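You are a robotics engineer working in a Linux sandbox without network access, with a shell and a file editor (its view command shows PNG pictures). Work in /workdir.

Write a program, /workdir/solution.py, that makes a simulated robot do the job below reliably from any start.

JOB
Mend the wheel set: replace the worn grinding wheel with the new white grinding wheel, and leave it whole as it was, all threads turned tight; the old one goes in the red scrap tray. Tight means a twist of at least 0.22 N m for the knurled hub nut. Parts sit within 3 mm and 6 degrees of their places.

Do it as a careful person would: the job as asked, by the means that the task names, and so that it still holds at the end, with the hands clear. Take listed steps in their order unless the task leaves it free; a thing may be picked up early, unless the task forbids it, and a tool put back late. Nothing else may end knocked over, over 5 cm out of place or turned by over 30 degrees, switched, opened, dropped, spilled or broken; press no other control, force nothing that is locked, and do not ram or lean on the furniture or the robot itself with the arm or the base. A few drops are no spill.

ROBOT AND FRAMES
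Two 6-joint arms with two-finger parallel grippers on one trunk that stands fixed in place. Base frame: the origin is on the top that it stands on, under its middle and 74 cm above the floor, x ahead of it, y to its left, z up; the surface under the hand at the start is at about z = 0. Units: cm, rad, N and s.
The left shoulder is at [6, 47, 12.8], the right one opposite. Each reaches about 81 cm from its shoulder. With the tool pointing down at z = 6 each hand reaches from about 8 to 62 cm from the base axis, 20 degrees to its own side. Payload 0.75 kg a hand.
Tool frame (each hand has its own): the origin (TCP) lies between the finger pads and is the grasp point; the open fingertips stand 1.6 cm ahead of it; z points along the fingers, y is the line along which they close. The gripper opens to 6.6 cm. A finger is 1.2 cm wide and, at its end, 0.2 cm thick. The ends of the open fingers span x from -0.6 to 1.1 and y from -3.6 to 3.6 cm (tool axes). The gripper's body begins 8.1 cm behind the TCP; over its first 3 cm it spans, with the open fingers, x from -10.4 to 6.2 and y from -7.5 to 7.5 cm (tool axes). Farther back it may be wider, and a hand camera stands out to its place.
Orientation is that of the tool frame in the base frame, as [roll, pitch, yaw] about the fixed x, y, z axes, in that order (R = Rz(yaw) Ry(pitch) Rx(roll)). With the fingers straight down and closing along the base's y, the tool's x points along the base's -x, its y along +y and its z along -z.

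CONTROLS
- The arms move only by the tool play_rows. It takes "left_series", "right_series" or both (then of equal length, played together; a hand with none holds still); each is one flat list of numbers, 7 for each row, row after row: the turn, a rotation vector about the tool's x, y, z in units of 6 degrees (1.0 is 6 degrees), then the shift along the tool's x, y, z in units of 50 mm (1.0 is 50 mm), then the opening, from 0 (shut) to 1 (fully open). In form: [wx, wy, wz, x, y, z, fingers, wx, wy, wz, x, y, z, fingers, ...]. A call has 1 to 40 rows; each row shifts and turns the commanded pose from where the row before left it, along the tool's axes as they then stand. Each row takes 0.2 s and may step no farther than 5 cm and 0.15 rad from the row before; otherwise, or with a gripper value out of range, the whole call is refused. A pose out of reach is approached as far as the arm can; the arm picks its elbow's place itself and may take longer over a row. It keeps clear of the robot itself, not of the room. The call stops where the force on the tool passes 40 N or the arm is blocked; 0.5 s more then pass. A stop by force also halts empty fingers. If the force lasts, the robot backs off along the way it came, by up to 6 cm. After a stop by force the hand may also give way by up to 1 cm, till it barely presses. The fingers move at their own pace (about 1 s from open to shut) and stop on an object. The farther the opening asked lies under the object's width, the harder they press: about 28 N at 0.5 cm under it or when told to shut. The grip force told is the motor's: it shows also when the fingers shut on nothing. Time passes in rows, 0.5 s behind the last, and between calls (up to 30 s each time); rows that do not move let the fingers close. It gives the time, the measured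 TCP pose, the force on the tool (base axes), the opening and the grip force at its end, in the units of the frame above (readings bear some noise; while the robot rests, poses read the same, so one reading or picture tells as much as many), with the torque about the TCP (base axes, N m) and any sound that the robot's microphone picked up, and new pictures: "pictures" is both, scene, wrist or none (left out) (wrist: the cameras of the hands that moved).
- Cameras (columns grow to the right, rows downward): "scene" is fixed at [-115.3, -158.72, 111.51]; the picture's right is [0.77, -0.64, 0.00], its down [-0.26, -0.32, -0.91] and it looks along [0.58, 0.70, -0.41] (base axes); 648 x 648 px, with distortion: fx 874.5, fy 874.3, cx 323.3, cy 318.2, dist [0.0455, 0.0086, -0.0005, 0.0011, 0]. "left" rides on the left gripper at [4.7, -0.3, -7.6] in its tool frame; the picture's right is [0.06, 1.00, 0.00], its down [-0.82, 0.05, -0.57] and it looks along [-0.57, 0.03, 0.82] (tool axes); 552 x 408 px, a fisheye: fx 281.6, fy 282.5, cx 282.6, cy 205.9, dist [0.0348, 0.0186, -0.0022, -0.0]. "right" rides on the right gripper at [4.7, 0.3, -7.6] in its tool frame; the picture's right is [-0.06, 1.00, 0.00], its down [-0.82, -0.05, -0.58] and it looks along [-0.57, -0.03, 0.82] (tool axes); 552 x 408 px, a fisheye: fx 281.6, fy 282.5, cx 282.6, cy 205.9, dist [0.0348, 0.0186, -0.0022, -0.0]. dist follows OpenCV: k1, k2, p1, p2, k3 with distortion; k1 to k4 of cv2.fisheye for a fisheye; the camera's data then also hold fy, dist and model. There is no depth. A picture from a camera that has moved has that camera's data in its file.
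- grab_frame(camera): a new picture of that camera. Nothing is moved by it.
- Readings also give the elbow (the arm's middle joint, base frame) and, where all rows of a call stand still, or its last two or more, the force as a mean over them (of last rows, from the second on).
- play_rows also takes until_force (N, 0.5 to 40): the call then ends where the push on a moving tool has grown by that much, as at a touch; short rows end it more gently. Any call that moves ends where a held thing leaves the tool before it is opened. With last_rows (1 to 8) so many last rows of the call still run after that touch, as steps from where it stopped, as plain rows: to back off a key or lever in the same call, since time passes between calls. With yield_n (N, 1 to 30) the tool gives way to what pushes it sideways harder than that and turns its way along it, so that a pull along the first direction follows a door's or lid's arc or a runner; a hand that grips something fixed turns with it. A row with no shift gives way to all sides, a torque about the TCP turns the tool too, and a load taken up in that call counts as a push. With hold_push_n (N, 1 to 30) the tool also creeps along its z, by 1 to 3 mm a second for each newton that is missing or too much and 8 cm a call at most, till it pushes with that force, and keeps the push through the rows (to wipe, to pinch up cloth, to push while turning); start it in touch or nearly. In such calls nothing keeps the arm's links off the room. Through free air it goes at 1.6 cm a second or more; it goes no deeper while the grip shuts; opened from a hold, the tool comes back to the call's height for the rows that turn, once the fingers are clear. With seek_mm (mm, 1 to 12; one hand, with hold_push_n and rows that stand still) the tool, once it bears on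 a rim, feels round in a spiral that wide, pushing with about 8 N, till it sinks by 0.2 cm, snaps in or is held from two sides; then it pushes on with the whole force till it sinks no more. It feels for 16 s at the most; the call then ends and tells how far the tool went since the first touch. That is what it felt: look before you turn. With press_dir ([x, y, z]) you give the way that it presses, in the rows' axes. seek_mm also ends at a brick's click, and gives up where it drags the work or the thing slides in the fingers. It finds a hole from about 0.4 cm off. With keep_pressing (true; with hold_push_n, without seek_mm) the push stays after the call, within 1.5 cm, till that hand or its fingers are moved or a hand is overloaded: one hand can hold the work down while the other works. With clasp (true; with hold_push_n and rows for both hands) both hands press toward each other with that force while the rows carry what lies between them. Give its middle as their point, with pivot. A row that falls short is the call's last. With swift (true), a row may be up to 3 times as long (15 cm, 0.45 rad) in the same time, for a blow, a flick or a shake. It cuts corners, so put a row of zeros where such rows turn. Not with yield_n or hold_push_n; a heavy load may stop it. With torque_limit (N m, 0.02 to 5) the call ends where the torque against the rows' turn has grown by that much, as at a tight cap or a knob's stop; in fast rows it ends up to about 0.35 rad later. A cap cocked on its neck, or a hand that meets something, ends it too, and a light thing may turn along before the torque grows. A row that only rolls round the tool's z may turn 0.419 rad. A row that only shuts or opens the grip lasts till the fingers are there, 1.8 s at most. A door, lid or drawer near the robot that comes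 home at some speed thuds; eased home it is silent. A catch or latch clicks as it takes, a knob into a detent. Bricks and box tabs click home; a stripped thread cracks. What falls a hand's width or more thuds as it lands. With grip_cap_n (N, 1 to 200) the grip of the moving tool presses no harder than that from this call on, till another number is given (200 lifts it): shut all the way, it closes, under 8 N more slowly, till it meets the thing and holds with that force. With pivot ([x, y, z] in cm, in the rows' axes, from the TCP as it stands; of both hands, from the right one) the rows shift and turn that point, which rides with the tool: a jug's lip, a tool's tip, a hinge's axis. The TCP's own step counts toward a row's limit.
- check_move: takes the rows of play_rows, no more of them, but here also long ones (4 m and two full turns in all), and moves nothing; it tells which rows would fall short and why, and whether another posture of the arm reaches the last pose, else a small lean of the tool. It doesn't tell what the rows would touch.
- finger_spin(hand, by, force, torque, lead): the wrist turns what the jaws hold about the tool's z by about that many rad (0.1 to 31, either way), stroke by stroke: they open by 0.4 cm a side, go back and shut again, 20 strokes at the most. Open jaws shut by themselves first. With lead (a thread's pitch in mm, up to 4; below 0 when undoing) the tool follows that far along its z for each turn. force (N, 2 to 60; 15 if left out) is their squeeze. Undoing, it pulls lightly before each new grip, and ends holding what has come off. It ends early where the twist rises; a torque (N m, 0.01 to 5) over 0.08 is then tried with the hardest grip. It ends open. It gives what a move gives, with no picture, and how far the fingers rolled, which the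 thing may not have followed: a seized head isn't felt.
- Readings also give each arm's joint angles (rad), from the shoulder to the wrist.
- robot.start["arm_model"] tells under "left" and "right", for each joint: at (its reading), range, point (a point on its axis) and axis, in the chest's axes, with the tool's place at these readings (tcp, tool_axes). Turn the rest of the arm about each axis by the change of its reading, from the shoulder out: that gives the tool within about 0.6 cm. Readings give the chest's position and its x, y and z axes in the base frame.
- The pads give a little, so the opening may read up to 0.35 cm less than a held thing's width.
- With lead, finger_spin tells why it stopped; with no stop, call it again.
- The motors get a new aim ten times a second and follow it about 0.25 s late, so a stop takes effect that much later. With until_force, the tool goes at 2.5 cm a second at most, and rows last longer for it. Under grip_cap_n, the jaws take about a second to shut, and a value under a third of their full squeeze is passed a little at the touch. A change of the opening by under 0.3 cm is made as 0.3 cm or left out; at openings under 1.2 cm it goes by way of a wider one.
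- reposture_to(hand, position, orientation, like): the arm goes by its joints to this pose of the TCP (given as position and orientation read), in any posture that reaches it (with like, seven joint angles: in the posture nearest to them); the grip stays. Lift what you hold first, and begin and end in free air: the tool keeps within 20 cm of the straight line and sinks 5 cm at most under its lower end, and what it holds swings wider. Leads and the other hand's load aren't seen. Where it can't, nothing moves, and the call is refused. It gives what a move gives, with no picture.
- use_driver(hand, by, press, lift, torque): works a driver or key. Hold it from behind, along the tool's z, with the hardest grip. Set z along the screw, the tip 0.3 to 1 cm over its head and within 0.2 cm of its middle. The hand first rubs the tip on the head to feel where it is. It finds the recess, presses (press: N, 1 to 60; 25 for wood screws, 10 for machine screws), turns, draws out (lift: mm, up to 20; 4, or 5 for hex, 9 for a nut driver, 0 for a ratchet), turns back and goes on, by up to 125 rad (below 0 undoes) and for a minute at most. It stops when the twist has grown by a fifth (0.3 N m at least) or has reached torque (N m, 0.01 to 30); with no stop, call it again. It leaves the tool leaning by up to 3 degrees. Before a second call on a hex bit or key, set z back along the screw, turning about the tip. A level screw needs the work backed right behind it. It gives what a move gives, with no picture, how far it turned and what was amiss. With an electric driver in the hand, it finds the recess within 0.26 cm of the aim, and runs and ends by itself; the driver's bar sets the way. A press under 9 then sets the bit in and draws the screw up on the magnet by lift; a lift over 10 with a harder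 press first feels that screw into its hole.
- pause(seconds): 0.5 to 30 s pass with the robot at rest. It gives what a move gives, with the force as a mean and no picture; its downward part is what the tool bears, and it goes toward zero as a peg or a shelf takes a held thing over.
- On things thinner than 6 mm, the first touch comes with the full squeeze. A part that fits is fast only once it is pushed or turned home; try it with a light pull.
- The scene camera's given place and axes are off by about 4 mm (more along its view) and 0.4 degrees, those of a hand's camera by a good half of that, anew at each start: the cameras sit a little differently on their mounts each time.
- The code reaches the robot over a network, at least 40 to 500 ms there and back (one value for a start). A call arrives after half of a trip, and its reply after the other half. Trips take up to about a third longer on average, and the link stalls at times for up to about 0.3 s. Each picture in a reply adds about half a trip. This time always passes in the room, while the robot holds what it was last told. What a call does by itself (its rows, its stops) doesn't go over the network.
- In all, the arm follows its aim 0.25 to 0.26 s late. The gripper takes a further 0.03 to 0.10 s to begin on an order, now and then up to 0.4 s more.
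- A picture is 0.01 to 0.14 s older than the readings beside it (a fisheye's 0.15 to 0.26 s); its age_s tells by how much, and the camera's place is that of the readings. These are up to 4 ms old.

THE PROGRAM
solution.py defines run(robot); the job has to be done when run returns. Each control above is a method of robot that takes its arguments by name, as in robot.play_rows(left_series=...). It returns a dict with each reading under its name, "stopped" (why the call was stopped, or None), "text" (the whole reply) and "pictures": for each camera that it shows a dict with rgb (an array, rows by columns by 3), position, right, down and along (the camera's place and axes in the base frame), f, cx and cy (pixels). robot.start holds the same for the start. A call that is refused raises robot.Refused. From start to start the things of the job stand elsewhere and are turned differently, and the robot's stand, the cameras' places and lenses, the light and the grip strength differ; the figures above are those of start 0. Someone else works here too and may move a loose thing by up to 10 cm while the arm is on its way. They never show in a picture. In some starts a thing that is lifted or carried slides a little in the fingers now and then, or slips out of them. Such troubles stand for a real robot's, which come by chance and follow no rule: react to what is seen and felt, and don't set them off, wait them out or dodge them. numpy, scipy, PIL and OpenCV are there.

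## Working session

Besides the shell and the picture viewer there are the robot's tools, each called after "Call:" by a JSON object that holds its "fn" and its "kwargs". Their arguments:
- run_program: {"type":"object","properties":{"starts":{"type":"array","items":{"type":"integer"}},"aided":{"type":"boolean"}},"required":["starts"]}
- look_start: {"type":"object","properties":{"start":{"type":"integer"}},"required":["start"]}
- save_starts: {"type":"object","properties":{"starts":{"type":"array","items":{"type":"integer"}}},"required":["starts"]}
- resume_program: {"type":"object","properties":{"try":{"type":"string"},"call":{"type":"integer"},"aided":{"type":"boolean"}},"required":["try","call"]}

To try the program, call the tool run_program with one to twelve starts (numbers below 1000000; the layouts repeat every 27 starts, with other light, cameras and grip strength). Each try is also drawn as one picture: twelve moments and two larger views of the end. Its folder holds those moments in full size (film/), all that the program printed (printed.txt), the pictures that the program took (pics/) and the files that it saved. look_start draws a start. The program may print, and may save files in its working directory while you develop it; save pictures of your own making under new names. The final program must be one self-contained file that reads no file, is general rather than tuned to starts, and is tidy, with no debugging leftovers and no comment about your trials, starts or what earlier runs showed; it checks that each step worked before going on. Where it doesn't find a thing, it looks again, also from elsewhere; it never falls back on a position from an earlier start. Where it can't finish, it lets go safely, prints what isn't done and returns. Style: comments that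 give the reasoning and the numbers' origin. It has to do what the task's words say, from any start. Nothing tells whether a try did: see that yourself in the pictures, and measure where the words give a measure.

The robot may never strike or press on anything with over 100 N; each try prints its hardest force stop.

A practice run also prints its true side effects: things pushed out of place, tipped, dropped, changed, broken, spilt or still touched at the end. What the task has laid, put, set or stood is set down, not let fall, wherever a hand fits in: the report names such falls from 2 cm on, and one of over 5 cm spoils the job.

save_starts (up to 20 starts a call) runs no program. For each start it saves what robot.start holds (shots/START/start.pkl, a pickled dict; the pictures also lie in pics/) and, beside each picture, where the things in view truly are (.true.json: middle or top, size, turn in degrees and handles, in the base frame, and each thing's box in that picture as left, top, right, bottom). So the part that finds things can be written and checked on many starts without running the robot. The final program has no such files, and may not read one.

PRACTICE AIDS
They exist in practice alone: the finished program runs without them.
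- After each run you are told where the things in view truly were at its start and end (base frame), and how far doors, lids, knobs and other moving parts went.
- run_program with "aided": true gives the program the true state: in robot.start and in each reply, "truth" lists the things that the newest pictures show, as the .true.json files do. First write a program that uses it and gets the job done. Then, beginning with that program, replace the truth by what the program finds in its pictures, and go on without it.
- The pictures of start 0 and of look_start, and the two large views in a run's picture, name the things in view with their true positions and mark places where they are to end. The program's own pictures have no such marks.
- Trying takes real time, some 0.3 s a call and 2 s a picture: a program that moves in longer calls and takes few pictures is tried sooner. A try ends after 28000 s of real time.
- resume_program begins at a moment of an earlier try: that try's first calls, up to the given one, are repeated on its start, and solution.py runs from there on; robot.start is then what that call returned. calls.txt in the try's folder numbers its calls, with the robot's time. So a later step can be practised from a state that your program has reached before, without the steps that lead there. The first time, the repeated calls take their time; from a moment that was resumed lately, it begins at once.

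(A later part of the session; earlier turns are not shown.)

```bash
cd /workdir; cat src/80_handling.py
```

```text
# ---------------------------------------------------------------- moving a part

# The nut's twist in N m as read, which includes up to 0.1 of the wrist's friction: what is aimed at,
# and what is still enough for the 0.22 that is asked.
TIGHT, TIGHT_ENOUGH = 0.5, 0.35


class Handler(Bench):
    """Takes parts and sets them down. A step that fails brings the hand back into free air
    and raises a Mishap."""

    def __init__(self, robot):
        super().__init__(robot)
        self.planner = Planner(self.room)
        self.way = None  # the one that is being followed
        self.watched = []  # views of the present part in the fingers; a further one is taken from elsewhere

    def refind(self, thing, views, reach=13.0):
        """Follow a thing that may have been shifted. Returns whether the views show it."""
        turn = 0.2 if thing.name == "tray" else 0.0
        step = min(thing.radius / 5, 1.5)
        trials = grid(thing.p, reach, step, thing.p[2], np.unique(turn * np.arange(-4, 5)))
        found, score = self.search(views, thing, trials, step, turn)
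        if score < FOUND:
            return False
        thing.p, thing.R = found[:3], about(2, found[3]) @ thing.R
        adjust(views, self.room.things, [([thing], FLAT[:5] + [turn / 2])], reaches=(12, 8, 5, 3, 2))
        return True

    def holds(self, arm):
        """Whether the part is still between the fingers. Notes where that puts it."""
        part, (p, R) = arm.held, arm.pose
        part.p, part.R = p + R @ arm.in_hand[0], R @ arm.in_hand[1]
        if arm.gap < grip_width(part) - 0.45:  # the pads give by up to 0.35 cm
            arm.held, arm.weight = None, 0.0
        return arm.held is not None

    def check_grip(self, way, low=False):
        """Make sure of the part. If it is lost while the hand is `low` at its place, the hand rises."""
        if not self.holds(way.arm):
            if low:
                way.arm.fingers(way.arm.gap if way.part.is_wheel else FULL_GAP)
                way.arm.glide(way.laden[0], step=0.8)
            raise Mishap(f"the {way.part.name} is not in the fingers")

    def measure_grip(self, way, views):
        """See how the part sits in the fingers, since it shifts there as it is gripped and carried."""
        self.check_grip(way)
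        arm, part, things = way.arm, way.part, self.room.things
        p, R = arm.pose
        if part.is_wheel:
            trials = grid(np.zeros(3), 3.0, 0.5, 0)
            trials[:, :3] = part.p + trials[:, :3] @ part.R.T
            found, score = Search(views, part, things).best(trials, 0.5) if views else (None, 0.0)
            if score < FOUND:
                raise Mishap(f"the {part.name} does not show in the fingers")
            part.p = found[:3]
            adjust(views, things, [([part], [0.5, 0.5, 0.2, 0.05, 0.05, 0])], slack=(0.15, 0.004))
        else:
            # A ring may have slid toward the fingertips or turned about the line between the pads,
            # so the fit starts from several such poses.
            pads, fits = p + 0.8 * R[:, 2], []
            meant = p + R @ way.in_hand[0], R @ way.in_hand[1]
            for slide, tilt in itertools.product((0.0, 0.7, 1.4), (0.0, -0.25, 0.25)):
                turn = from_rotvec(tilt * R[:, 1])
                part.p, part.R = pads + turn @ (meant[0] + slide * R[:, 2] - pads), turn @ meant[1]
                edges, = adjust(views, [part], [([part], [0.4, 0.4, 0.4, 0.08, 0.08, 0])], reaches=(16, 10, 6, 3))
                tilt = np.linalg.norm(np.cross(part.R[:, 2], meant[1][:, 2]))
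                fits.append((edges.weight.mean() * (1 - tilt / 1.5), tilt, part.p, part.R))
            _, tilt, part.p, part.R = max(fits, key=lambda fit: fit[0])
            # Shading on a ring's walls feigns a tilt of up to 0.1 rad, so only a larger one is believed.
            if tilt < 0.11:
                part.R = meant[1]
                adjust(views, things, [([part], [0.4, 0.4, 0.3, 0, 0, 0])], reaches=(6, 4, 3))
        arm.in_hand = R.T @ (part.p - p), R.T @ part.R

    def pick_up(self, way):
        """Take a part and lift it clear. Returns False, with nothing touched, if it has been shifted."""
        self.way, arm, part = way, way.arm, way.part
        self.go_home(self.room.other(arm))
        self.travel(arm, way.q[-1])
        arm.fingers(FULL_GAP)
        if part.on is not self.hub:
            if not self.refind(part, [arm.look()]):
                raise Mishap(f"the {part.name} is not where it was")
            if np.linalg.norm(part.p - way.place) > 1.0:
                for thing in self.room.under(part):  # what bears it has been shifted along
                    thing.p = np.r_[part.p[:2], thing.p[2]]
                return False
        way.place = part.p
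        way.lay_out()
        if not arm.allows(arm.line(way.empty[::-1] + way.laden[::-1]), way.gap):
            raise Mishap(f"the robot will not let its hand go to the {part.name} that way")
        self.reach_in(way)
        if threaded(part, part.on):
            self.unscrew(way)
        self.lift(way)
        return True

    def reach_in(self, way):
        arm, (p, R) = way.arm, way.laden[-1]
        if way.gap < FULL_GAP:
            arm.fingers(way.gap)
        # Stop short first: beside a wheel's rim, or with the fingertips just over a ring. Then put
        # the tips in by only so much that a finger which lands on the part doesn't press hard.
        near = way.empty[-2::-1] if way.part.is_wheel else [(p + (way.part.height + 0.3) * UP, R)]
        poses = list(zip(*between(near + [(p, R)], 0.4, 0.025)))
        first = next(i for i, pose in enumerate(poses) if np.linalg.norm(pose[0] - poses[0][0]) > 1.3)
        arm.settle(poses[0])
        if not (arm.ease(*poses[1:first + 1]) and arm.ease(*poses[first:])):
            arm.glide(*near[::-1], way.empty[-1], step=0.8)
            raise Mishap(f"the fingers did not get round the {way.part.name}")
        arm.settle()

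    def lift(self, way):
        arm, part = way.arm, way.part
        if part.is_wheel and part.on is not self.hub:
            arm.weight = 0.3 * WHEEL_WEIGHT  # the lower finger tips the wheel up as it closes
            arm.fingers(1.5, rows=5)
        arm.fingers(0.0)
        arm.held, arm.in_hand = part, way.in_hand
        if self.holds(arm) and arm.gap < grip_width(part) + 0.45:
            arm.weight = WHEEL_WEIGHT if part.is_wheel else 0.0
            # On the spindle a short pull first, and then one of 4 cm at a time, shows a jam before it is forced.
            poses = list(zip(*between(way.laden[::-1], 0.4, 0.02)))[1:]
            stages = np.r_[0, 3, np.arange(9, len(poses) - 3, 10 if part.on is self.hub else 99), len(poses)]
            for first, last in zip(stages, stages[1:]):
                risen = arm.ease(*poses[first:last], give=0.8)
                self.check_grip(way, low=True)
                if not risen:
                    arm.ease(way.laden[-1])
                    break
            else:
                part.on = None
                return
        part.p, part.R = way.place, np.eye(3)
        self.let_go(way)
        raise Mishap(f"the {part.name} did not come up")

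    def let_go(self, way):
        """Open the fingers, at a wheel so slowly that the lower one lets it down, and draw back."""
        arm = way.arm
        arm.held, arm.weight = None, 0.4 * arm.weight
        arm.fingers(way.gap, rows=int(1.5 * max(way.gap - arm.gap, 0)) + 1 if way.part.is_wheel else 1)
        arm.weight = 0.0
        if way.part.is_wheel:
            arm.glide(*way.empty[:-1], step=0.45, turn=0.04)
        arm.glide(way.empty[-1])

    def watch(self, way):
        """Views of the part in the fingers and of its place. A hand sees a ring that it holds from
        above, but a wheel only edge on, so there the other hand has to look."""
        arm, part = way.arm, way.part
        if not part.is_wheel:
            return [arm.look()]
        arm.rest()
        arm.claim = way.q
        try:
            views = self.look_at(self.room.other(arm), part.p - 3 * UP, (26, 34, 42),
                                 [part] + self.room.group(way.on), self.watched,
                                 way.on if way.on.name == "rest" else None)
        finally:
            arm.claim = None
        self.watched += views
        return views

    def carry(self, on, place):
        """Bring the held part over its place, following a rest or tray that has been shifted.

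        Returns the way to set it down and the views taken there."""
        arm, part = self.way.arm, self.way.part
        for _ in range(4):
            self.go_home(self.room.other(arm))
            way = self.planner.onward(self.way, on, place)
            if way is None:
                raise Mishap(f"no way was found to carry the {part.name} to its place")
            self.way, path = way, self.planner.carry(way, arm.goal)
            if not arm.allows(np.vstack([path[::3], way.q]), way.gap):
                raise Mishap(f"the robot will not let its hand carry the {part.name} that way")
            stopped = arm.play(path)
            self.check_grip(way)
            if stopped:
                raise Mishap(f"the {arm.side} arm was stopped: {stopped}")
            views = self.watch(way)
            self.measure_grip(way, views)
            if on is not None and on.name in ("rest", "tray"):
                if not self.refind(on, views):
                    raise Mishap(f"the {on.name} is not where it was")
                place = place_on(part, on)
            if np.linalg.norm(place - way.place) < 1.5:
                way.place = place
                return way, views
        raise Mishap(f"the {on.name} does not stay in its place")

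    def lower(self, way, views):
        """Bring the held part down to its seat. Where it catches, lift it, look again and try anew."""
        for _ in range(3):
            way.lay_out(way.arm.in_hand)
            down = self.descend(way)
            self.check_grip(way, low=True)
            if down:
                return
            way.arm.ease(way.laden[0])
            way.arm.rest()
            self.measure_grip(way, [views[0].arm.look()])
        raise Mishap(f"the {way.part.name} does not go down to its seat")

    def descend(self, way):
        arm, (top, _), (p, R) = way.arm, way.laden[0], way.laden[-1]
        # On the spindle a part can catch on the tip and on the step under the thread.
        levels = [top + (foot - OVER_SPINDLE) * UP for foot in (SPINDLE_TIP, SPINDLE_STEP)
                  if way.on is self.hub and foot > way.place[2]]
        if arm.glide(((levels + [p])[0] + 1.2 * UP, R)):
            return False
        self.check_grip(way, low=True)
        arm.settle(within=0.17 if levels else 0.3)
        for level in levels:
            for width in (0.3, 0.5):
                passed = arm.wriggle(level + 0.15 * UP, level - 0.7 * UP, R, width)
                self.check_grip(way, low=True)
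                if passed:
                    break
            else:
                return False
        if not levels:
            arm.weight *= 0.6  # the wheel's far side is borne from here on
        return arm.ease((p, R), give=0.55)

    def set_down(self, on, place):
        """Carry the held part to its place, set it down there and see that it stays."""
        way, views = self.carry(on, place)
        arm, part, place = way.arm, way.part, way.place
        self.lower(way, views)
        part.p, part.R, part.on = place, np.eye(3), on
        tight = True
        if threaded(part, on):
            arm.held = None
            tight = self.screw_on(arm)
            part.p = place = self.hub.p + SEATS["nut"] * UP
        self.let_go(way)
        if not tight:
            raise Mishap("the nut did not run down its thread and tighten")
        if not self.refind(part, [views[0].arm.look()], reach=4.0):
            raise Mishap(f"the {part.name} does not show at its place")
        if np.linalg.norm(part.p - place) > {"hub": 0.5, "rest": 1.0, "tray": 3.5}.get(on and on.name, 2.0):
            raise Mishap(f"the {part.name} is not on its seat")
        if on is self.hub:
            part.p = place

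    def grip_nut(self, arm, spin):
        """Take a new grip on the nut with the wrist turned to an end of its range."""
        arm.fingers(6.2)
        arm.roll(spin)
        # At this height the fingers have the nut wherever it is on its 6 mm of thread.
        p = self.hub.p + from_above(Thing("nut", UP), SEATS["nut"])[0]
        arm.settle((p, axes(-UP, arm.pose[1][:, 0])), within=0.2)
        arm.fingers(0.0)

    def unscrew(self, way):
        """The nut has 4 to 4.6 turns of thread; six strokes make 5.4 turns."""
        arm, spin = way.arm, way.arm.spin
        for _ in range(6):
            self.grip_nut(arm, STROKE)
            arm.roll(-STROKE)
        arm.fingers(FULL_GAP)
        arm.roll(spin)
        way.place = way.part.p = place_on(way.part, self.hub)
        way.lay_out()
        arm.settle(way.laden[-1])

    def screw_on(self, arm):
        """Run the nut down under a light push and tighten it in small steps.

        Returns whether it got tight, and no earlier than at the end of its thread."""
        spin, turns, twist = arm.spin, 0.0, 0.0
        for _ in range(9):
            self.grip_nut(arm, -STROKE)
            p, R = arm.chain.pose(arm.goal)
            arm.glide((p - 0.25 * UP, R))
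            if arm.roll(STROKE, torque_limit=0.3):
                for _ in range(12):
                    if twist < TIGHT and arm.spin < STROKE:
                        arm.roll(arm.spin + 0.06)
                        twist = max(twist, arm.twist)
            turns += (arm.spin + STROKE) / (2 * np.pi)
            if twist > TIGHT_ENOUGH:
                break
        arm.fingers(FULL_GAP)
        arm.roll(spin)
        return twist > TIGHT_ENOUGH and turns > 3.3
```

```bash
cd /workdir; cat src/90_job.py; cat dev/build.sh dev/r_job.py dev/dbg.py
```

```text
# ---------------------------------------------------------------- the job

class Job(Handler):
    """Takes the wheel set apart down to the worn wheel and builds it up again on the white one."""

    def __init__(self, robot):
        super().__init__(robot)
        self.to_do = [(name, "aside") for name in ("nut", "collar", "flange")]
        self.to_do += [("pink wheel", "rest"), ("spacer", "aside"), ("worn wheel", "tray")]
        self.to_do += [(name, "hub") for name in ("white wheel", "spacer", "pink wheel", "flange", "collar", "nut")]
        self.rest, self.rest_places = None, {}  # what the pink wheel waits on, and where that is to stand
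        self.swept = None  # the room that the wheels' moves need
        self.origin = None  # where the part in the fingers came from

    def prepare(self):
        """Find everything, and make sure that the wheels can be moved before anything is undone."""
        self.survey()
        self.rest, place, self.swept = self.planner.waiting_place()
        self.rest_places = {"place for the work": place, "old place": self.rest.p}
        shift = np.linalg.norm(place - self.rest.p)
        self.to_do[:0] = [("rest", "place for the work")] * bool(shift)
        self.to_do += [("rest", "old place")] * bool(shift > 3.0)  # up to 5 cm it counts as in its place

    def plan(self, part, where):
        """Ways to take a part and to set it down at its destination, or None."""
        if part is self.rest:
            return self.planner.plan(part, None, self.rest_places[where])
        if where == "aside":
            waiting = [np.r_[self.rest.p + 2 * UP, 7.8]] * (self.room.group(self.rest) == [self.rest])
            return self.planner.parking(part, np.vstack([self.swept] + waiting))
        on = self.rest if where == "rest" else self.room.named(where)[0]
        return self.planner.plan(part, on, place_on(part, on))

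    def lying_places(self, part, step):
        """Where a part may have come to lie: what it would be on, and trials for a Search there."""
        yield None, grid(self.hub.p, 45, step, 0)
        if part.name not in SEATS:
            return
        yield self.hub, grid(self.hub.p, 0, 1, [SEATS[part.name], SPINDLE_STEP, SPINDLE_TIP])
        for thing in self.room.things:
            if thing is not part and thing.name in ("tray", "rest", *SEATS):
                reach = thing.radius if thing.is_wheel or thing.name == "tray" else 1.5
                yield thing, grid(thing.p, reach, step, place_on(part, thing)[2])

    def locate(self, part):
        """Search for a part that has slipped or been shifted: first where it was, then all round."""
        room, last, views = self.room, part.p * [1, 1, 0], []
        step = min(part.radius / 5, 1.0)
        arms = sorted(self.arms, key=lambda arm: np.linalg.norm(arm.pose[0] - last))
        for attempt in range(10):
            target = last if attempt < 4 else self.hub.p + 20 * heading(2.4 * attempt)
            arm = arms[attempt % 2]
            self.go_home(room.other(arm))
            views += self.look_at(arm, target + 4 * UP, (30, 40), room.group(self.hub), views)
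            if len(views) < 2:  # it takes two views to tell a height
                continue
            finds, part.R = [], np.eye(3)
            for part.on, trials in self.lying_places(part, step):
                near = np.linalg.norm((trials[:, :3] - last)[:, :2], axis=1) < (14 if attempt < 4 else 60)
                found, score = self.search(views, part, trials[near], step)
                # Steel has look-alikes on the wheels, so of two finds the nearer one is favoured.
                merit = score and score - 0.01 * np.linalg.norm((found[:3] - last)[:2])
                finds.append((merit, found, score, part.on))
            _, found, score, part.on = max(finds, key=lambda find: find[0])
            if score >= FOUND:
                part.p = found[:3]
                self.refind(part, views, reach=1.0)
                return
        raise Trouble(f"the {part.name} is lost")

    def bring(self, part, where):
        """Move a part to its destination, trying again by other ways after each mishap."""
        self.planner.failed, self.watched = [], []
        for _ in range(12):
            self.way = self.way if any(arm.held for arm in self.arms) else None
            try:
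                if self.way is None:
                    ways = self.plan(part, where)
                    # A ring that has come to lie in a tight corner is first fetched out of it.
                    detour = ways is None and where == "hub" and not part.is_wheel
                    ways = self.plan(part, "aside") if detour else ways
                    if ways is None:
                        raise Mishap(f"no way was found to move the {part.name}")
                    self.origin, goal = (part.on, part.p), (ways[1].on, ways[1].place)
                    if not self.pick_up(ways[0]):
                        continue
                self.set_down(*goal)
                if not detour:
                    return
                continue
            except Mishap as mishap:
                print(f"Trying again, since {mishap}.")
                self.planner.failed += [self.way] * (self.way is not None)
            if not any(arm.held for arm in self.arms):
                self.locate(part)
                if self.has_arrived(part, where):
                    return
        raise Trouble(f"the {part.name} could not be brought to its place")

    def has_arrived(self, part, where):
        """Whether a part lies where it is wanted; the nut also has to be tightened there."""
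        if part.on is None or part.on.name != where or part.name == "nut":
            return False
        miss = part.p - place_on(part, part.on)
        return abs(miss[2]) < 0.3 and np.linalg.norm(miss) < (4.0 if where == "tray" else 1.0)

    def work(self):
        self.prepare()
        while self.to_do:
            name, where = self.to_do[0]
            self.bring(self.rest if name == "rest" else self.room.named(name)[0], where)
            self.to_do.pop(0)

    def withdraw(self):
        """Put down whatever is still held, and take the hands away."""
        for arm in self.arms:
            if arm.held:
                try:
                    self.set_down(*self.origin)
                except (Trouble, self.robot.Refused):
                    self.put_down_here(arm)
        for arm in self.arms:
            self.go_home(arm)

    def put_down_here(self, arm):
        """The last resort: lower the hand till the part rests on something, let go and draw back."""
        p, R = arm.chain.pose(arm.goal)
        for z in np.arange(p[2], 1.5, -0.8):
            if arm.held and not arm.ease((np.r_[p[:2], z], R)):
                break
        arm.held, arm.weight = None, 0.0
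        arm.fingers(FULL_GAP, rows=8)
        back = arm.pose[0] - 5 * R[:, 2]
        arm.glide((back, R), (np.r_[back[:2], p[2]], R), step=0.8)


def run(robot):
    job = Job(robot)
    for stage in (job.work, job.withdraw):
        try:
            stage()
        except (Trouble, robot.Refused) as trouble:
            print(f"Stopped, since {trouble}.")
    for name, where in job.to_do:
        print(f"Not done: the {name} has still to be put {'aside' if where == 'aside' else 'on the ' + where}.")
    if not job.to_do:
        print("The white wheel is on, the nut is tight and the worn wheel lies in the scrap tray.")
#!/bin/sh
# usage: build.sh [extra files]
cd /workdir; cat src/*.py "$@" > solution.py; python3 -m py_compile solution.py

def wrapm(cls,name,before=None,after=None):
    f=getattr(cls,name)
    def g(s,*a,**k):
        if before: before(s,*a,**k)
        r=f(s,*a,**k)
        if after: after(s,r,*a,**k)
        return r
    setattr(cls,name,g)
SHIFT=[np.zeros(3)]; LAST={}; NP=[0]
def fresh():
    if SPY[0].aided: SPY[0].grab_frame(camera='scene')
def vs(thing):
    ts=true_of(SPY[0],thing.name)
    if not ts: return '%s %s (no truth)'%(thing.name,thing.p)
    c=thing.p+thing.R[:,2]*(thing.height/2 if thing.name!='rest' else 2.3)-SHIFT[0]; t=min(ts,key=lambda t:np.linalg.norm(np.array(t['centre'])[:2]-c[:2]))
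    return '%s %s err %s tilt %.1f/%s true %s'%(thing.name,thing.p,c-t['centre'],np.degrees(np.arccos(min(1,thing.R[2,2]))),t.get('tilt'),t['centre'])
def shot(tag,views,things):
    for v in views:
        e=Edges(v,things); e.match(2); e.miss=((e.target-e.uv)*e.normal).sum(1); e.weight=e.score*(np.abs(e.miss)<1.2)
        NP[0]+=1; cv2.imwrite('v%02d_%s.jpg'%(NP[0],tag.replace(' ','')),draw(v,e))
        pickle.dump((v.picture,v.q,v.arm.side,v.arm.gap,[(t.name,t.p,t.R) for t in things],SPY[0].truth),open('v%02d.pkl'%NP[0],'wb'))
REC=[]
def held(arm):
    ts=true_of(SPY[0],arm.held.name) if arm.held else []
    return 'true %s tilt %s'%(ts[0]['centre']-(JOB[0].hub.p-SHIFT[0]),ts[0]['tilt']) if ts else ''
JOB=[None]
def hooks():
    wrapm(Bench,'search',after=lambda s,r,views,thing,*a:log('  search',thing.name,len(views),r[0],round(r[1],2)))
    wrapm(Arm,'ease',after=lambda s,r,*a,**k:log('  ease',s.side,r,'z %.2f'%s.pose[0][2],'lag',s.lag,'gap',s.gap,held(s)))
    wrapm(Arm,'read',after=lambda s,r,reply:REC.append(dict(side=s.side,n=SPY[0].n,t=SPY[0].t,q=s.q.copy(),goal=getattr(s,'goal',s.q).copy(),rub=getattr(s,'rubbing',np.zeros(6)).copy(),weight=getattr(s,'weight',0),aim=getattr(s,'aim',None),call=SPY[0].call,stopped=reply.get('stopped'),held=getattr(getattr(s,'held',None),'name',None),F=reply[s.side+'_wrist_force'],M=reply[s.side+'_moment'],stack=[f.name for f in traceback.extract_stack()[-9:-2] if f.name!='g'])))
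    wrapm(Arm,'roll',after=lambda s,r,to,**k:log('  roll %.2f -> %.2f'%(to,s.chain.sign*s.q[5]),'twist',s.twist,'lag',s.lag,'gap',s.gap))
    wrapm(Handler,'refind',after=lambda s,r,t,views,**k:(log('  refind',r,vs(t)),shot('refind '+t.name,views,s.room.things)))
    wrapm(Handler,'measure_grip',after=lambda s,r,w,views:(log('  grip',w.arm.in_hand[0],np.degrees(w.arm.in_hand[1][:,2]),vs(w.part),'slack',views[0].slack[:3]),shot('grip '+w.part.name,views,s.room.things)))
    wrapm(Handler,'pick_up',before=lambda s,w:log('PICK',w.part.name,w.arm.side,'bearing %.0f roll %.0f clear %.1f'%(np.degrees(w.bearing),np.degrees(w.hold),w.clearance),w.q[-1]))
    wrapm(Handler,'lower',before=lambda s,w,v:log('LOWER',w.part.name,w.place,'bearing %.0f clear %.1f'%(np.degrees(w.bearing),w.clearance),w.q[-1]))
    wrapm(Arm,'gets_there',before=lambda s,b,g:s.lag@b>g and log('  nudge',s.lag))
    wrapm(Handler,'screw_on',after=lambda s,r,w:log('SCREWED',r))
    wrapm(Arm,'wriggle',after=lambda s,r,h,l,R,w:log('  wriggle',w,r,'z %.2f'%s.pose[0][2],'lag',s.lag,'gap',s.gap,held(s)))
    wrapm(Job,'locate',before=lambda s,p:(fresh(),log('LOCATE',vs(p))),after=lambda s,r,p:log('LOCATED',vs(p),p.on and p.on.name))
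    wrapm(Job,'bring',before=lambda s,p,w:save((s,SHIFT[0]),'s%02d'%(14-len(s.to_do))))
    def prepared(job,r):
        t=true_of(SPY[0],'nut')
        if t: SHIFT[0]=(job.hub.p-t[0]['centre'])*[1,1,0]
        log('SHIFT',SHIFT[0],'cpu',time.process_time())
    wrapm(Job,'prepare',after=prepared)
    wrapm(Job,'withdraw',before=lambda s:log('WITHDRAW',s.to_do))
_run=run; _print=print
def print(*a,**k):
    if 'file' in k: return _print(*a,**k)
    log('PRINT',*a); _print(*a)
def run(robot):
    global Job
    boot(); ALARM[0]=2600; hooks(); _J=Job
    spy=Spy(robot)
    if RESUME:
        (job,SHIFT[0]),spy.n=load(RESUME,spy); _J.prepare=lambda s:None
    else: job=Job(spy)
    JOB[0]=job
    try:
        for stage in (job.work, job.withdraw):
            try: stage()
            except (Trouble, robot.Refused) as trouble: log('STOPPED',trouble,traceback.format_exc())
    except Exception: log('CRASH',traceback.format_exc())
    pickle.dump(REC,open('rec.pkl','wb'))
    log('END',job.to_do,'cpu',time.process_time(),'wall',time.time()-T0)
RESUME=None


import pickle, os, time, threading, sys, types, traceback
T0=time.time(); ALARM=[600]
def _watch():
    while time.time()-T0<ALARM[0]: threading.Event().wait(2)
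    log('WATCHDOG'); os._exit(3)
threading.Thread(target=_watch,daemon=True).start()
np.set_printoptions(precision=2, suppress=True, linewidth=190)
NAMES={'pink grinding wheel':'pink wheel','white grinding wheel':'white wheel','worn grinding wheel':'worn wheel','steel flange':'flange','brass thrust collar':'collar','knurled hub nut':'nut','green wheel spacer':'spacer','wheel rest':'rest','red scrap tray':'tray','leaflet':'leaflet'}
SPY=[None]
def log(*a):
    with open('log.txt','a') as f: print(*(['#%d %.0fs'%(SPY[0].n,SPY[0].t)] if SPY[0] else []),*a,file=f)
class Spy:
    """counts calls, keeps the newest truth"""
    def __init__(s,robot,n=0): s.r=robot; s.start=robot.start; s.Refused=robot.Refused; s.n=n; s.truth=robot.start.get('truth',[]); s.t=0; SPY[0]=s; s.aided='truth' in robot.start; s.last={}; s.call=None
    def __getattr__(s,name):
        def f(**kw):
            try: d=getattr(s.r,name)(**kw)
            except s.Refused as e: log('REFUSED',name,str(e)[:300]); raise
            s.n+=1; s.call=(name,kw)
            if d.get('truth'):
                s.truth=d['truth']
                for t in s.truth:
                    if 'centre' not in t: continue
                    old=s.last.setdefault(t['name'],[]); c=np.array(t['centre'])
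                    if t['name']!='wheel rest': del old[:-1]
                    if not old or min(np.linalg.norm(c-o) for o in old)>0.25:
                        if old and (t['name'] not in NAMES or NAMES[t['name']] in('rest','tray','leaflet') or c[2]<5): log('      TRUTH',t['name'],old[-1],'->',c,t.get('tilt'))
                        old.append(c)
            s.t=d.get('time_s',s.t)
            extra=[l for l in d['text'].split('\n') if not l.startswith(('left_','right_','chest','time_s','taken','left joints','right joints','truth'))]
            if extra or d['stopped']: log('   %s'%(name),d['stopped'] or '',[e[:400] for e in extra if e not in str(d['stopped'])])
            return d
        return f
def true_of(spy,name):
    return [t for t in spy.truth if NAMES.get(t['name'])==name]
def versus(thing):
    """estimate minus truth"""
    ts=true_of(SPY[0],thing.name)
    if not ts: return '%s %s (no truth)'%(thing.name,thing.p)
    c=thing.p+thing.R[:,2]*(thing.height/2); t=min(ts,key=lambda t:np.linalg.norm(np.array(t['centre'])[:2]-c[:2]))
    return '%s %s err %s tilt %.1f/%s'%(thing.name,thing.p,c-t['centre'],np.degrees(np.arccos(min(1,thing.R[2,2]))),t.get('tilt'))
def draw(view,edges=None,k=1):
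    im=cv2.resize(view.picture['rgb'][:,:,::-1],None,fx=k,fy=k,interpolation=cv2.INTER_CUBIC)
    if edges is not None:
        for (u,v),w in zip(edges.target-edges.miss[:,None]*edges.normal,edges.weight): cv2.circle(im,(int((u+.5)*k),int((v+.5)*k)),int(k>1),(0,255,0) if w>0.08 else (0,0,255),-1)
    return im
def boot():
    m=types.ModuleType(__name__); m.__dict__.update(globals()); sys.modules[__name__]=m
class P(pickle.Pickler):
    def persistent_id(s,o): return 'robot' if isinstance(o,Spy) else None
def save(o,tag):
    f=open(tag+'.pkl','wb'); P(f).dump((o,SPY[0].n)); f.close(); log('saved',tag)
def load(path,robot=None):
    class U(pickle.Unpickler):
        def find_class(s,m,n): return globals()[n] if n in globals() and isinstance(globals()[n],type) and not m.startswith(('numpy','scipy')) else super().find_class(m,n)
        def persistent_load(s,i): return robot
    return U(open(path,'rb')).load()
```

```bash
cd /workdir; grep -n -B14 -A22 "does not show in the fingers" runs/032_start5/log.txt | cut -c1-260; echo ------; grep -n -B14 -A22 "does not show in the fingers" runs/032_start12/log.txt | cut -c1-260
```

```text
66-#151 251s       TRUTH steel flange [28.1 35.5  7.5] -> [28.  35.6  2.1] 0
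67-#152 253s       TRUTH steel flange [28.  35.6  2.1] -> [28.  35.6  0.9] 0
68-#152 254s   ease left True z 1.85 lag [-0.11  0.15 -0.07] gap 5.68 true [10.  28.1  0.9] tilt 0
69-#156 258s   search flange 1 [27.63 35.58  0.    0.  ] 0.9
70-#156 258s   refind True flange [27.64 35.8  -0.  ] err [-0.22  0.22 -0.  ] tilt 0.0/0 true [28.0, 35.6, 0.8]
71-#156 258s saved s05
72-#156 258s PICK pink wheel left bearing 68 roll 0 clear 2.5 [ 0.47 -0.09  2.4   1.48  1.33 -0.67]
73-#159 263s    check_move  ['every row is in reach']
74-#162 268s   ease left True z 11.40 lag [ 0.04  0.04 -0.04] gap 2.81 
75-#163 270s   ease left True z 11.31 lag [ 0.08  0.04 -0.09] gap 2.81 
76-#165 272s   ease left True z 12.20 lag [ 0.07 -0.03 -0.1 ] gap 1.29 true [ 0.   0.  12.3] tilt 1
77-#166 274s   ease left True z 14.62 lag [ 0.07 -0.01 -0.03] gap 1.29 true [ 0.   0.  14.7] tilt 1
78-#167 277s   ease left True z 18.99 lag [ 0.1  -0.1   0.03] gap 1.29 true [ 0.  -0.1 19.1] tilt 1
79-#168 277s    check_move  ['every row is in reach']
80:#173 286s PRINT Trying again, since the pink wheel does not show in the fingers.
81-#175 288s    check_move  ['every row is in reach']
82-#182 299s   grip [-0.08  0.58  5.86] [ -0.   -57.29   0.76] pink wheel [33.03 23.74 14.65] err [0.02 0.11 0.08] tilt 14.5/15 true [33.1, 23.5, 15.2] slack [-0.    0.    0.07]
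83-#182 299s   search rest 1 [33.23 23.3  -0.    0.  ] 0.8
84-#182 299s   refind True rest [32.82 23.54 -0.  ] err [-0.04  0.06 -0.  ] tilt 0.0/0 true [33.0, 23.5, 2.3]
85-#182 299s LOWER pink wheel [32.82 23.54  3.4 ] bearing 75 clear 1.1 [-0.14  0.12  2.06  1.04  1.62 -0.66]
86-#184 301s       TRUTH pink grinding wheel [33.  23.6  6. ] -> [33.  23.6  4.8] 14
87-#184 303s   ease left True z 6.06 lag [-0.04 -0.01  0.05] gap 1.29 true [15.  16.1  4.8] tilt 14
88-#185 303s       TRUTH pink grinding wheel [33.  23.6  4.8] -> [33.  23.9  4.1] 0
89-#189 311s   search pink wheel 1 [32.86 23.95  3.4   0.  ] 0.87
90-#189 311s   refind True pink wheel [32.9  23.95  3.4 ] err [ 0.04  0.07 -0.05] tilt 0.0/0 true [33.0, 23.9, 4.1]
91-#189 311s saved s06
92-#189 311s PICK spacer left bearing 15 roll 0 clear 2.5 [ 1.31  0.18  1.41 -0.01  1.5  -1.53]
93-#195 322s    check_move  ['every row is in reach']
94-#197 326s   ease left True z 11.99 lag [ 0.06  0.02 -0.01] gap 6.57 
95-#198 328s   ease left True z 10.75 lag [ 0.06  0.01 -0.05] gap 6.57 
96-#200 330s   ease left True z 11.77 lag [ 0.04  0.03 -0.2 ] gap 5.68 true [ 0.   0.  10.5] tilt 0
97-#201 332s   ease left True z 14.11 lag [ 0.02 -0.05 -0.2 ] gap 5.68 true [ 0.   0.  12.8] tilt 0
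98-#202 335s   ease left True z 18.05 lag [ 0.03  0.01 -0.17] gap 5.68 true [ 0.   0.  16.8] tilt 0
99-#203 337s   ease left True z 20.75 lag [ 0.    0.08 -0.2 ] gap 5.68 true [-0.1  0.1 19.5] tilt 0
100-#204 337s    check_move  ['every row is in reach']
101-#207 342s   grip [0.01 0.01 2.49] [ -0.   -0.  -57.3] spacer [27.63 35.97  8.08] err [-0.12  0.09 -0.07] tilt 0.2/1 true [27.9, 35.9, 9.4] slack [-0.    0.01  0.05]
102-#207 342s LOWER spacer [27.64 35.8   1.6 ] bearing 105 clear 2.5 [ 0.5  -0.32  2.31 -0.01  1.09 -0.76]
------
67-#177 266s       TRUTH steel flange [30.2 35.5  7.5] -> [30.1 35.5  2.1] 0
68-#178 267s       TRUTH steel flange [30.1 35.5  2.1] -> [30.1 35.4  0.9] 0
69-#178 268s   ease left True z 1.80 lag [ 0.01 -0.01 -0.08] gap 5.68 true [12.1 27.9  0.9] tilt 0
70-#182 272s   search flange 1 [29.04 35.62  0.    0.  ] 0.92
71-#182 272s   refind True flange [29.19 35.63 -0.  ] err [-0.11  0.13 -0.  ] tilt 0.0/0 true [30.1, 35.4, 0.8]
72-#182 272s saved s05
73-#182 272s PICK pink wheel left bearing 68 roll 0 clear 2.5 [ 0.48 -0.07  2.39  1.45  1.35 -0.71]
74-#185 276s    check_move  ['every row is in reach']
75-#188 280s   ease left True z 11.34 lag [-0.04  0.04 -0.1 ] gap 2.81 
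76-#189 282s   ease left True z 11.31 lag [-0.12  0.06 -0.09] gap 2.81 
77-#191 285s   ease left True z 12.25 lag [-0.04  0.   -0.05] gap 1.29 true [ 0.   0.  12.3] tilt 1
78-#192 287s   ease left True z 14.71 lag [-0.05  0.01  0.06] gap 1.29 true [ 0.   0.  14.8] tilt 1
79-#193 290s   ease left True z 19.03 lag [ 0.08 -0.08  0.08] gap 1.29 true [ 0.2 -0.1 19.1] tilt 1
80-#194 290s    check_move  ['every row is in reach']
81:#199 297s PRINT Trying again, since the pink wheel does not show in the fingers.
82-#201 299s    check_move  ['every row is in reach']
83-#207 309s   grip [-0.16  0.57  5.77] [  0.37 -57.29   0.65] pink wheel [32.56 23.85 14.64] err [-0.02  0.12  0.07] tilt 14.2/14 true [33.3, 23.5, 15.2] slack [0.01 0.02 0.05]
84-#207 309s   search rest 1 [32.47 23.48 -0.    0.  ] 0.78
85-#207 309s   refind True rest [32.14 23.65 -0.  ] err [-0.05  0.05 -0.  ] tilt 0.0/0 true [33.0, 23.5, 2.3]
86-#207 309s LOWER pink wheel [32.14 23.65  3.4 ] bearing 60 clear 1.3 [-0.03  0.32  1.77  0.92  1.8  -0.69]
87-#209 311s       TRUTH pink grinding wheel [33.  23.5  5.9] -> [32.8 23.6  4.7] 13
88-#209 313s   ease left True z 6.02 lag [-0.24  0.05  0.03] gap 1.29 true [14.8 16.1  4.7] tilt 13
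89-#210 313s       TRUTH pink grinding wheel [32.8 23.6  4.7] -> [32.9 23.8  4.1] 0
90-#214 321s   search pink wheel 1 [31.99 23.97  3.4   0.  ] 0.94
91-#214 321s   refind True pink wheel [32.05 24.06  3.4 ] err [-0.05  0.16 -0.05] tilt 0.0/0 true [32.9, 23.8, 4.1]
92-#214 321s saved s06
93-#214 321s PICK spacer left bearing 60 roll 0 clear 2.5 [ 1.31  0.19  1.39 -0.04  1.53 -0.78]
94-#219 330s    check_move  ['every row is in reach']
95-#221 333s   ease left True z 11.98 lag [ 0.05 -0.01 -0.02] gap 6.6 
96-#222 335s   ease left True z 10.77 lag [ 0.02 -0.   -0.03] gap 6.6 
97-#224 337s   ease left True z 11.80 lag [ 0.05 -0.04 -0.17] gap 5.64 true [ 0.   0.  10.6] tilt 0
98-#225 339s   ease left True z 14.09 lag [ 0.06 -0.03 -0.22] gap 5.64 true [ 0.   0.  12.9] tilt 0
99-#226 342s   ease left True z 18.02 lag [ 0.04  0.02 -0.19] gap 5.64 true [ 0.   0.  16.8] tilt 0
100-#227 344s   ease left True z 20.80 lag [ 0.04  0.03 -0.15] gap 5.64 true [ 0.   0.  19.6] tilt 0
101-#228 344s    check_move  ['every row is in reach']
102-#231 348s   grip [-0.11 -0.01  2.4 ] [ -0.    0.  -57.3] spacer [  5.11 -10.46   5.73] err [ 0.22 -0.18  0.08] tilt 0.8/1 true [5.7, -10.4, 6.9] slack [-0.02 -0.02  0.01]
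103-#231 348s LOWER spacer [  5.2 -10.4   0. ] bearing 90 clear 2.0 [ 1.6   0.96  0.48 -0.03  1.66  0.03]
```

```bash
cd /workdir; grep -n -B12 -A22 "is not where it was" runs/032_start12/log.txt | cut -c1-260; echo; sed -n '/#190 /,/#300 /p' runs/032_start22/log.txt | cut -c1-230 | head -120
```

```text
162-#317 488s    check_move  ['every row is in reach']
163-#320 493s   grip [-0.11 -0.01  2.49] [ -0.    0.  -57.3] spacer [17.19  7.47 17.93] err [-0.   -0.04 -0.02] tilt 0.3/0 true [18.0, 7.4, 19.2] slack [-0.04  0.01 -0.03]
164-#320 493s LOWER spacer [17.2  7.6  8.2] bearing 60 clear 2.5 [ 1.31  0.19  1.39 -0.04  1.53 -0.78]
165-#325 502s   wriggle 0.3 True z 18.22 lag [ 0.09 -0.01 -0.21] gap 5.64 true [ 0.1  0.1 17.1] tilt 0
166-#327 508s   wriggle 0.3 True z 16.42 lag [ 0.03 -0.02  0.03] gap 5.64 true [ 0.   0.  15.2] tilt 0
167-#328 511s   ease left True z 10.85 lag [-0.02 -0.07  0.08] gap 5.64 true [0.  0.  9.7] tilt 0
168-#332 515s   search spacer 1 [17.41  7.63  8.2   0.  ] 0.74
169-#332 515s   refind True spacer [17.15  7.57  8.2 ] err [-0.05 -0.03 -0.05] tilt 0.0/0 true [18.0, 7.5, 9.5]
170-#332 515s saved s10
171-#332 515s PICK pink wheel left bearing 60 roll 0 clear 2.5 [-0.04  0.32  1.77  0.92  1.8  -0.69]
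172-#336 520s   search pink wheel 1 [32.03 23.95  3.4   0.  ] 0.57
173-#336 520s   refind False pink wheel [32.05 24.06  3.4 ] err [-0.05  0.16 -0.05] tilt 0.0/0 true [32.9, 23.8, 4.1]
174:#336 520s PRINT Trying again, since the pink wheel is not where it was.
175-#337 520s LOCATE pink wheel [32.05 24.06  3.4 ] err [-0.05  0.16 -0.05] tilt 0.0/0 true [32.9, 23.8, 4.1]
176-#344 528s   search pink wheel 2 [37.29 15.44  0.    0.  ] 0.32
177-#344 528s   search pink wheel 2 None 0.0
178-#344 528s   search pink wheel 2 None 0.0
179-#344 528s   search pink wheel 2 None 0.0
180-#344 528s   search pink wheel 2 [31.01 33.98  1.6   0.  ] 0.24
181-#344 528s   search pink wheel 2 [32.21 11.54  1.5   0.  ] 0.24
182-#344 528s   search pink wheel 2 None 0.0
183-#344 528s   search pink wheel 2 None 0.0
184-#344 528s   search pink wheel 2 None 0.0
185-#344 528s   search pink wheel 2 None 0.0
186-#344 528s   search pink wheel 2 None 0.0
187-#344 528s   search pink wheel 2 [32.12 23.88  3.4   0.  ] 0.58
188-#349 537s   search pink wheel 3 [39.2  18.63  0.    0.  ] 0.36
189-#349 537s   search pink wheel 3 None 0.0
190-#349 537s   search pink wheel 3 None 0.0
191-#349 537s   search pink wheel 3 None 0.0
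192-#349 537s   search pink wheel 3 [29.69 33.75  1.6   0.  ] 0.3
193-#349 537s   search pink wheel 3 [32.23 11.77  1.5   0.  ] 0.27
194-#349 537s   search pink wheel 3 None 0.0
195-#349 537s   search pink wheel 3 None 0.0
196-#349 537s   search pink wheel 3 None 0.0

#190 347s   ease right True z 10.90 lag [0.   0.01 0.1 ] gap 6.6 
#192 350s   ease right True z 12.09 lag [ 0.05 -0.08  0.12] gap 5.64 true [0.  0.  9.5] tilt 0
#193 352s   ease right True z 14.05 lag [ 0.03 -0.12 -0.26] gap 5.64 true [ 0.   0.  11.5] tilt 0
#194 355s   ease right True z 18.26 lag [-0.   -0.15  0.04] gap 5.64 true [ 0.   0.  15.7] tilt 0
#195 357s   ease right True z 20.82 lag [ 0.05  0.   -0.13] gap 5.64 true [ 0.   0.1 18.2] tilt 0
#196 357s    check_move  ['every row is in reach']
#197 357s       TRUTH green wheel spacer [12.   2.6 18.2] -> [  1.1 -33.7   2.9] 90
#197 360s    play_rows stopped in row 5 (right hand): the held thing left the tool; the commanded pose is now the measured one []
#197 360s PRINT Trying again, since the spacer is not in the fingers.
#198 360s       TRUTH green wheel spacer [  1.1 -33.7   2.9] -> [  0.1 -33.9   2.9] 90
#198 360s LOCATE spacer [ 8.39 -2.09 18.17] err [ 7.9  31.76 16.52] tilt 0.3/90 true [0.1, -33.9, 2.9]
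#199 360s       TRUTH green wheel spacer [  0.1 -33.9   2.9] -> [  0.2 -32.9   2.9] 90
#206 371s   search spacer 2 [21.59 -2.24  0.    0.  ] 0.24
#206 371s   search spacer 2 [11.73  1.78  8.2   0.  ] 0.2
#206 371s   search spacer 2 [10.4  -4.39  8.2   0.  ] 0.22
#206 371s   search spacer 2 [  5.61 -15.69   4.7    0.  ] 0.17
#206 371s   search spacer 2 None 0.0
#206 371s   search spacer 2 None 0.0
#206 371s   search spacer 2 None 0.0
#206 371s   search spacer 2 None 0.0
#206 371s   search spacer 2 [22.02 -1.8   4.7   0.  ] 0.18
#206 371s   search spacer 2 None 0.0
#206 371s   search spacer 2 None 0.0
#206 371s   search spacer 2 None 0.0
#212 382s   search spacer 3 [ 5.88 -7.84  0.    0.  ] 0.25
#212 382s   search spacer 3 [11.84  1.85  8.2   0.  ] 0.21
#212 382s   search spacer 3 [10.37 -4.67  8.2   0.  ] 0.22
#212 382s   search spacer 3 [  5.73 -11.13   4.7    0.  ] 0.19
#212 382s   search spacer 3 None 0.0
#212 382s   search spacer 3 None 0.0
#212 382s   search spacer 3 None 0.0
#212 382s   search spacer 3 None 0.0
#212 382s   search spacer 3 [21.94 -1.76  4.7   0.  ] 0.17
#212 382s   search spacer 3 None 0.0
#212 382s   search spacer 3 None 0.0
#212 382s   search spacer 3 None 0.0
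#218 397s   search spacer 4 [18.28 -6.79  0.    0.  ] 0.24
#218 397s   search spacer 4 [12.78  1.63 16.65  0.  ] 0.24
#218 397s   search spacer 4 [10.3 -4.7  8.2  0. ] 0.21
#218 397s   search spacer 4 [  5.61 -15.69   4.7    0.  ] 0.18
#218 397s   search spacer 4 None 0.0
#218 397s   search spacer 4 None 0.0
#218 397s   search spacer 4 None 0.0
#218 397s   search spacer 4 None 0.0
#218 397s   search spacer 4 [20.14 -5.2   4.7   0.  ] 0.18
#218 397s   search spacer 4 None 0.0
#218 397s   search spacer 4 None 0.0
#218 397s   search spacer 4 None 0.0
#224 412s   search spacer 5 [  1.87 -32.98   0.     0.  ] 0.74
#224 412s   search spacer 5 [12.78  1.63 16.65  0.  ] 0.24
#224 412s   search spacer 5 [10.3 -4.7  8.2  0. ] 0.21
#224 412s   search spacer 5 [  3.66 -19.8    4.7    0.  ] 0.26
#224 412s   search spacer 5 [-6.02 25.92  1.6   0.  ] 0.18
#224 412s   search spacer 5 [28.12 19.42  1.5   0.  ] 0.19
#224 412s   search spacer 5 [-3.33 14.24  2.    0.  ] 0.23
#224 412s   search spacer 5 [ 8.31 13.    0.4   0.  ] 0.16
#224 412s   search spacer 5 [ 29.95 -14.3    4.7    0.  ] 0.2
#224 412s   search spacer 5 [28.82 -8.12  3.4   0.  ] 0.14
#224 412s   search spacer 5 [ -1.03 -13.49   3.4    0.  ] 0.11
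#224 412s   search spacer 5 [ 13.67 -28.8    3.4    0.  ] 0.2
#224 412s   search spacer 5 [  1.89 -32.97   0.     0.  ] 0.74
#224 412s   refind True spacer [  2.35 -33.14   0.  ] err [ 1.77 -0.28 -1.65] tilt 0.0/90 true [0.2, -32.9, 2.9]
#224 412s LOCATED spacer [  2.35 -33.14   0.  ] err [ 1.77 -0.28 -1.65] tilt 0.0/90 true [0.2, -32.9, 2.9] None
#224 412s PICK spacer right bearing 285 roll 26 clear 1.5 [ 1.82 -0.25  2.39 -0.04  1.51  0.01]
#229 426s   search spacer 1 [ -0.5  -33.09   0.     0.  ] 0.76
#229 426s   refind True spacer [ -0.45 -32.98   0.  ] err [-1.03 -0.12 -1.65] tilt 0.0/90 true [0.2, -32.9, 2.9]
#229 426s PICK spacer right bearing 300 roll 26 clear 2.2 [ 2.03 -0.22  2.35 -0.07  1.51 -0.04]
#233 431s   search spacer 1 [  0.46 -32.54   0.     0.  ] 0.68
#233 431s   refind True spacer [  0.19 -32.74   0.  ] err [-0.39  0.12 -1.65] tilt 0.0/90 true [0.2, -32.9, 2.9]
#234 431s    check_move  ['every row is in reach']
#236 436s   ease right True z 3.79 lag [ 0.01  0.07 -0.07] gap 6.59 
#237 437s   ease right True z 2.52 lag [ 0.    0.14 -0.14] gap 6.59 
#241 441s       TRUTH green wheel spacer [  0.2 -32.9   2.9] -> [ -0.1 -34.    2.9] 87
#243 445s PRINT Trying again, since the spacer did not come up.
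#244 445s LOCATE spacer [  0.19 -32.74   0.  ] err [-0.29  1.12 -1.65] tilt 0.0/90 true [0.1, -33.9, 2.9]
#255 461s   search spacer 2 [  0.45 -33.72   0.     0.  ] 0.74
#255 461s   search spacer 2 None 0.0
#255 461s   search spacer 2 None 0.0
#255 461s   search spacer 2 [  2.32 -20.26   4.7    0.  ] 0.17
#255 461s   search spacer 2 None 0.0
#255 461s   search spacer 2 None 0.0
#255 461s   search spacer 2 None 0.0
#255 461s   search spacer 2 None 0.0
#255 461s   search spacer 2 None 0.0
#255 461s   search spacer 2 None 0.0
#255 461s   search spacer 2 None 0.0
#255 461s   search spacer 2 [ 12.34 -29.71   3.4    0.  ] 0.19
#255 461s   search spacer 2 [  0.35 -33.78   0.     0.  ] 0.74
#255 461s   refind True spacer [  0.41 -34.19  -0.  ] err [-0.07 -0.33 -1.65] tilt 0.0/90 true [0.1, -33.9, 2.9]
#255 461s LOCATED spacer [  0.41 -34.19  -0.  ] err [-0.07 -0.33 -1.65] tilt 0.0/90 true [0.1, -33.9, 2.9] None
#255 461s PICK spacer right bearing 135 roll -46 clear 0.4 [ 2.17  0.    2.29  2.97 -1.59 -0.13]
#262 475s   search spacer 1 [  2.68 -35.77  -0.     0.  ] 0.75
#262 475s   refind True spacer [  2.63 -35.54   0.  ] err [ 2.15 -1.68 -1.65] tilt 0.0/90 true [0.1, -33.9, 2.9]
#262 475s PRINT Trying again, since no way was found to move the spacer.
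#263 475s LOCATE spacer [  2.63 -35.54   0.  ] err [ 2.15 -1.68 -1.65] tilt 0.0/90 true [0.1, -33.9, 2.9]
#264 475s       TRUTH green wheel spacer [ -0.1 -34.    2.9] -> [  2.  -33.    1.3] 180
#275 504s   search spacer 2 [  2.85 -33.13   0.     0.  ] 0.93
#275 504s   search spacer 2 None 0.0
#275 504s   search spacer 2 None 0.0
#275 504s   search spacer 2 None 0.0
#275 504s   search spacer 2 None 0.0
#275 504s   search spacer 2 None 0.0
#275 504s   search spacer 2 None 0.0
#275 504s   search spacer 2 None 0.0
#275 504s   search spacer 2 None 0.0
#275 504s   search spacer 2 None 0.0
#275 504s   search spacer 2 None 0.0
#275 504s   search spacer 2 [ 11.29 -29.71   3.4    0.  ] 0.2
#275 504s   search spacer 2 [  2.83 -33.14   0.     0.  ] 0.93
#275 504s   refind True spacer [  2.76 -33.13  -0.  ] err [ 0.38 -0.17 -0.05] tilt 0.0/180 true [2.0, -33.0, 1.3]
#275 504s LOCATED spacer [  2.76 -33.13  -0.  ] err [ 0.38 -0.17 -0.05] tilt 0.0/180 true [2.0, -33.0, 1.3] None
#275 504s PICK spacer right bearing 270 roll 26 clear 0.8 [ 1.71 -0.26  2.39  0.02  1.51  0.13]
#282 516s   search spacer 1 [  2.71 -32.84  -0.     0.  ] 0.96
#282 516s   refind True spacer [  2.77 -33.1   -0.  ] err [ 0.39 -0.14 -0.05] tilt 0.0/180 true [2.0, -33.0, 1.3]
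#283 516s    check_move  ['every row is in reach']
#285 520s   ease right True z 3.85 lag [ 0.01  0.03 -0.01] gap 6.6 
#286 522s   ease right True z 2.56 lag [-0.06  0.06 -0.1 ] gap 6.6 
#288 524s       TRUTH green wheel spacer [  2.  -33.    1.3] -> [  2.  -33.1   2.5] 180
#288 525s   ease right True z 3.76 lag [ 0.01 -0.08 -0.05] gap 5.64 true [-10.  -35.6   2.5] tilt 180
#289 525s       TRUTH green wheel spacer [  2.  -33.1   2.5] -> [  2.1 -33.1   4.7] 180
```

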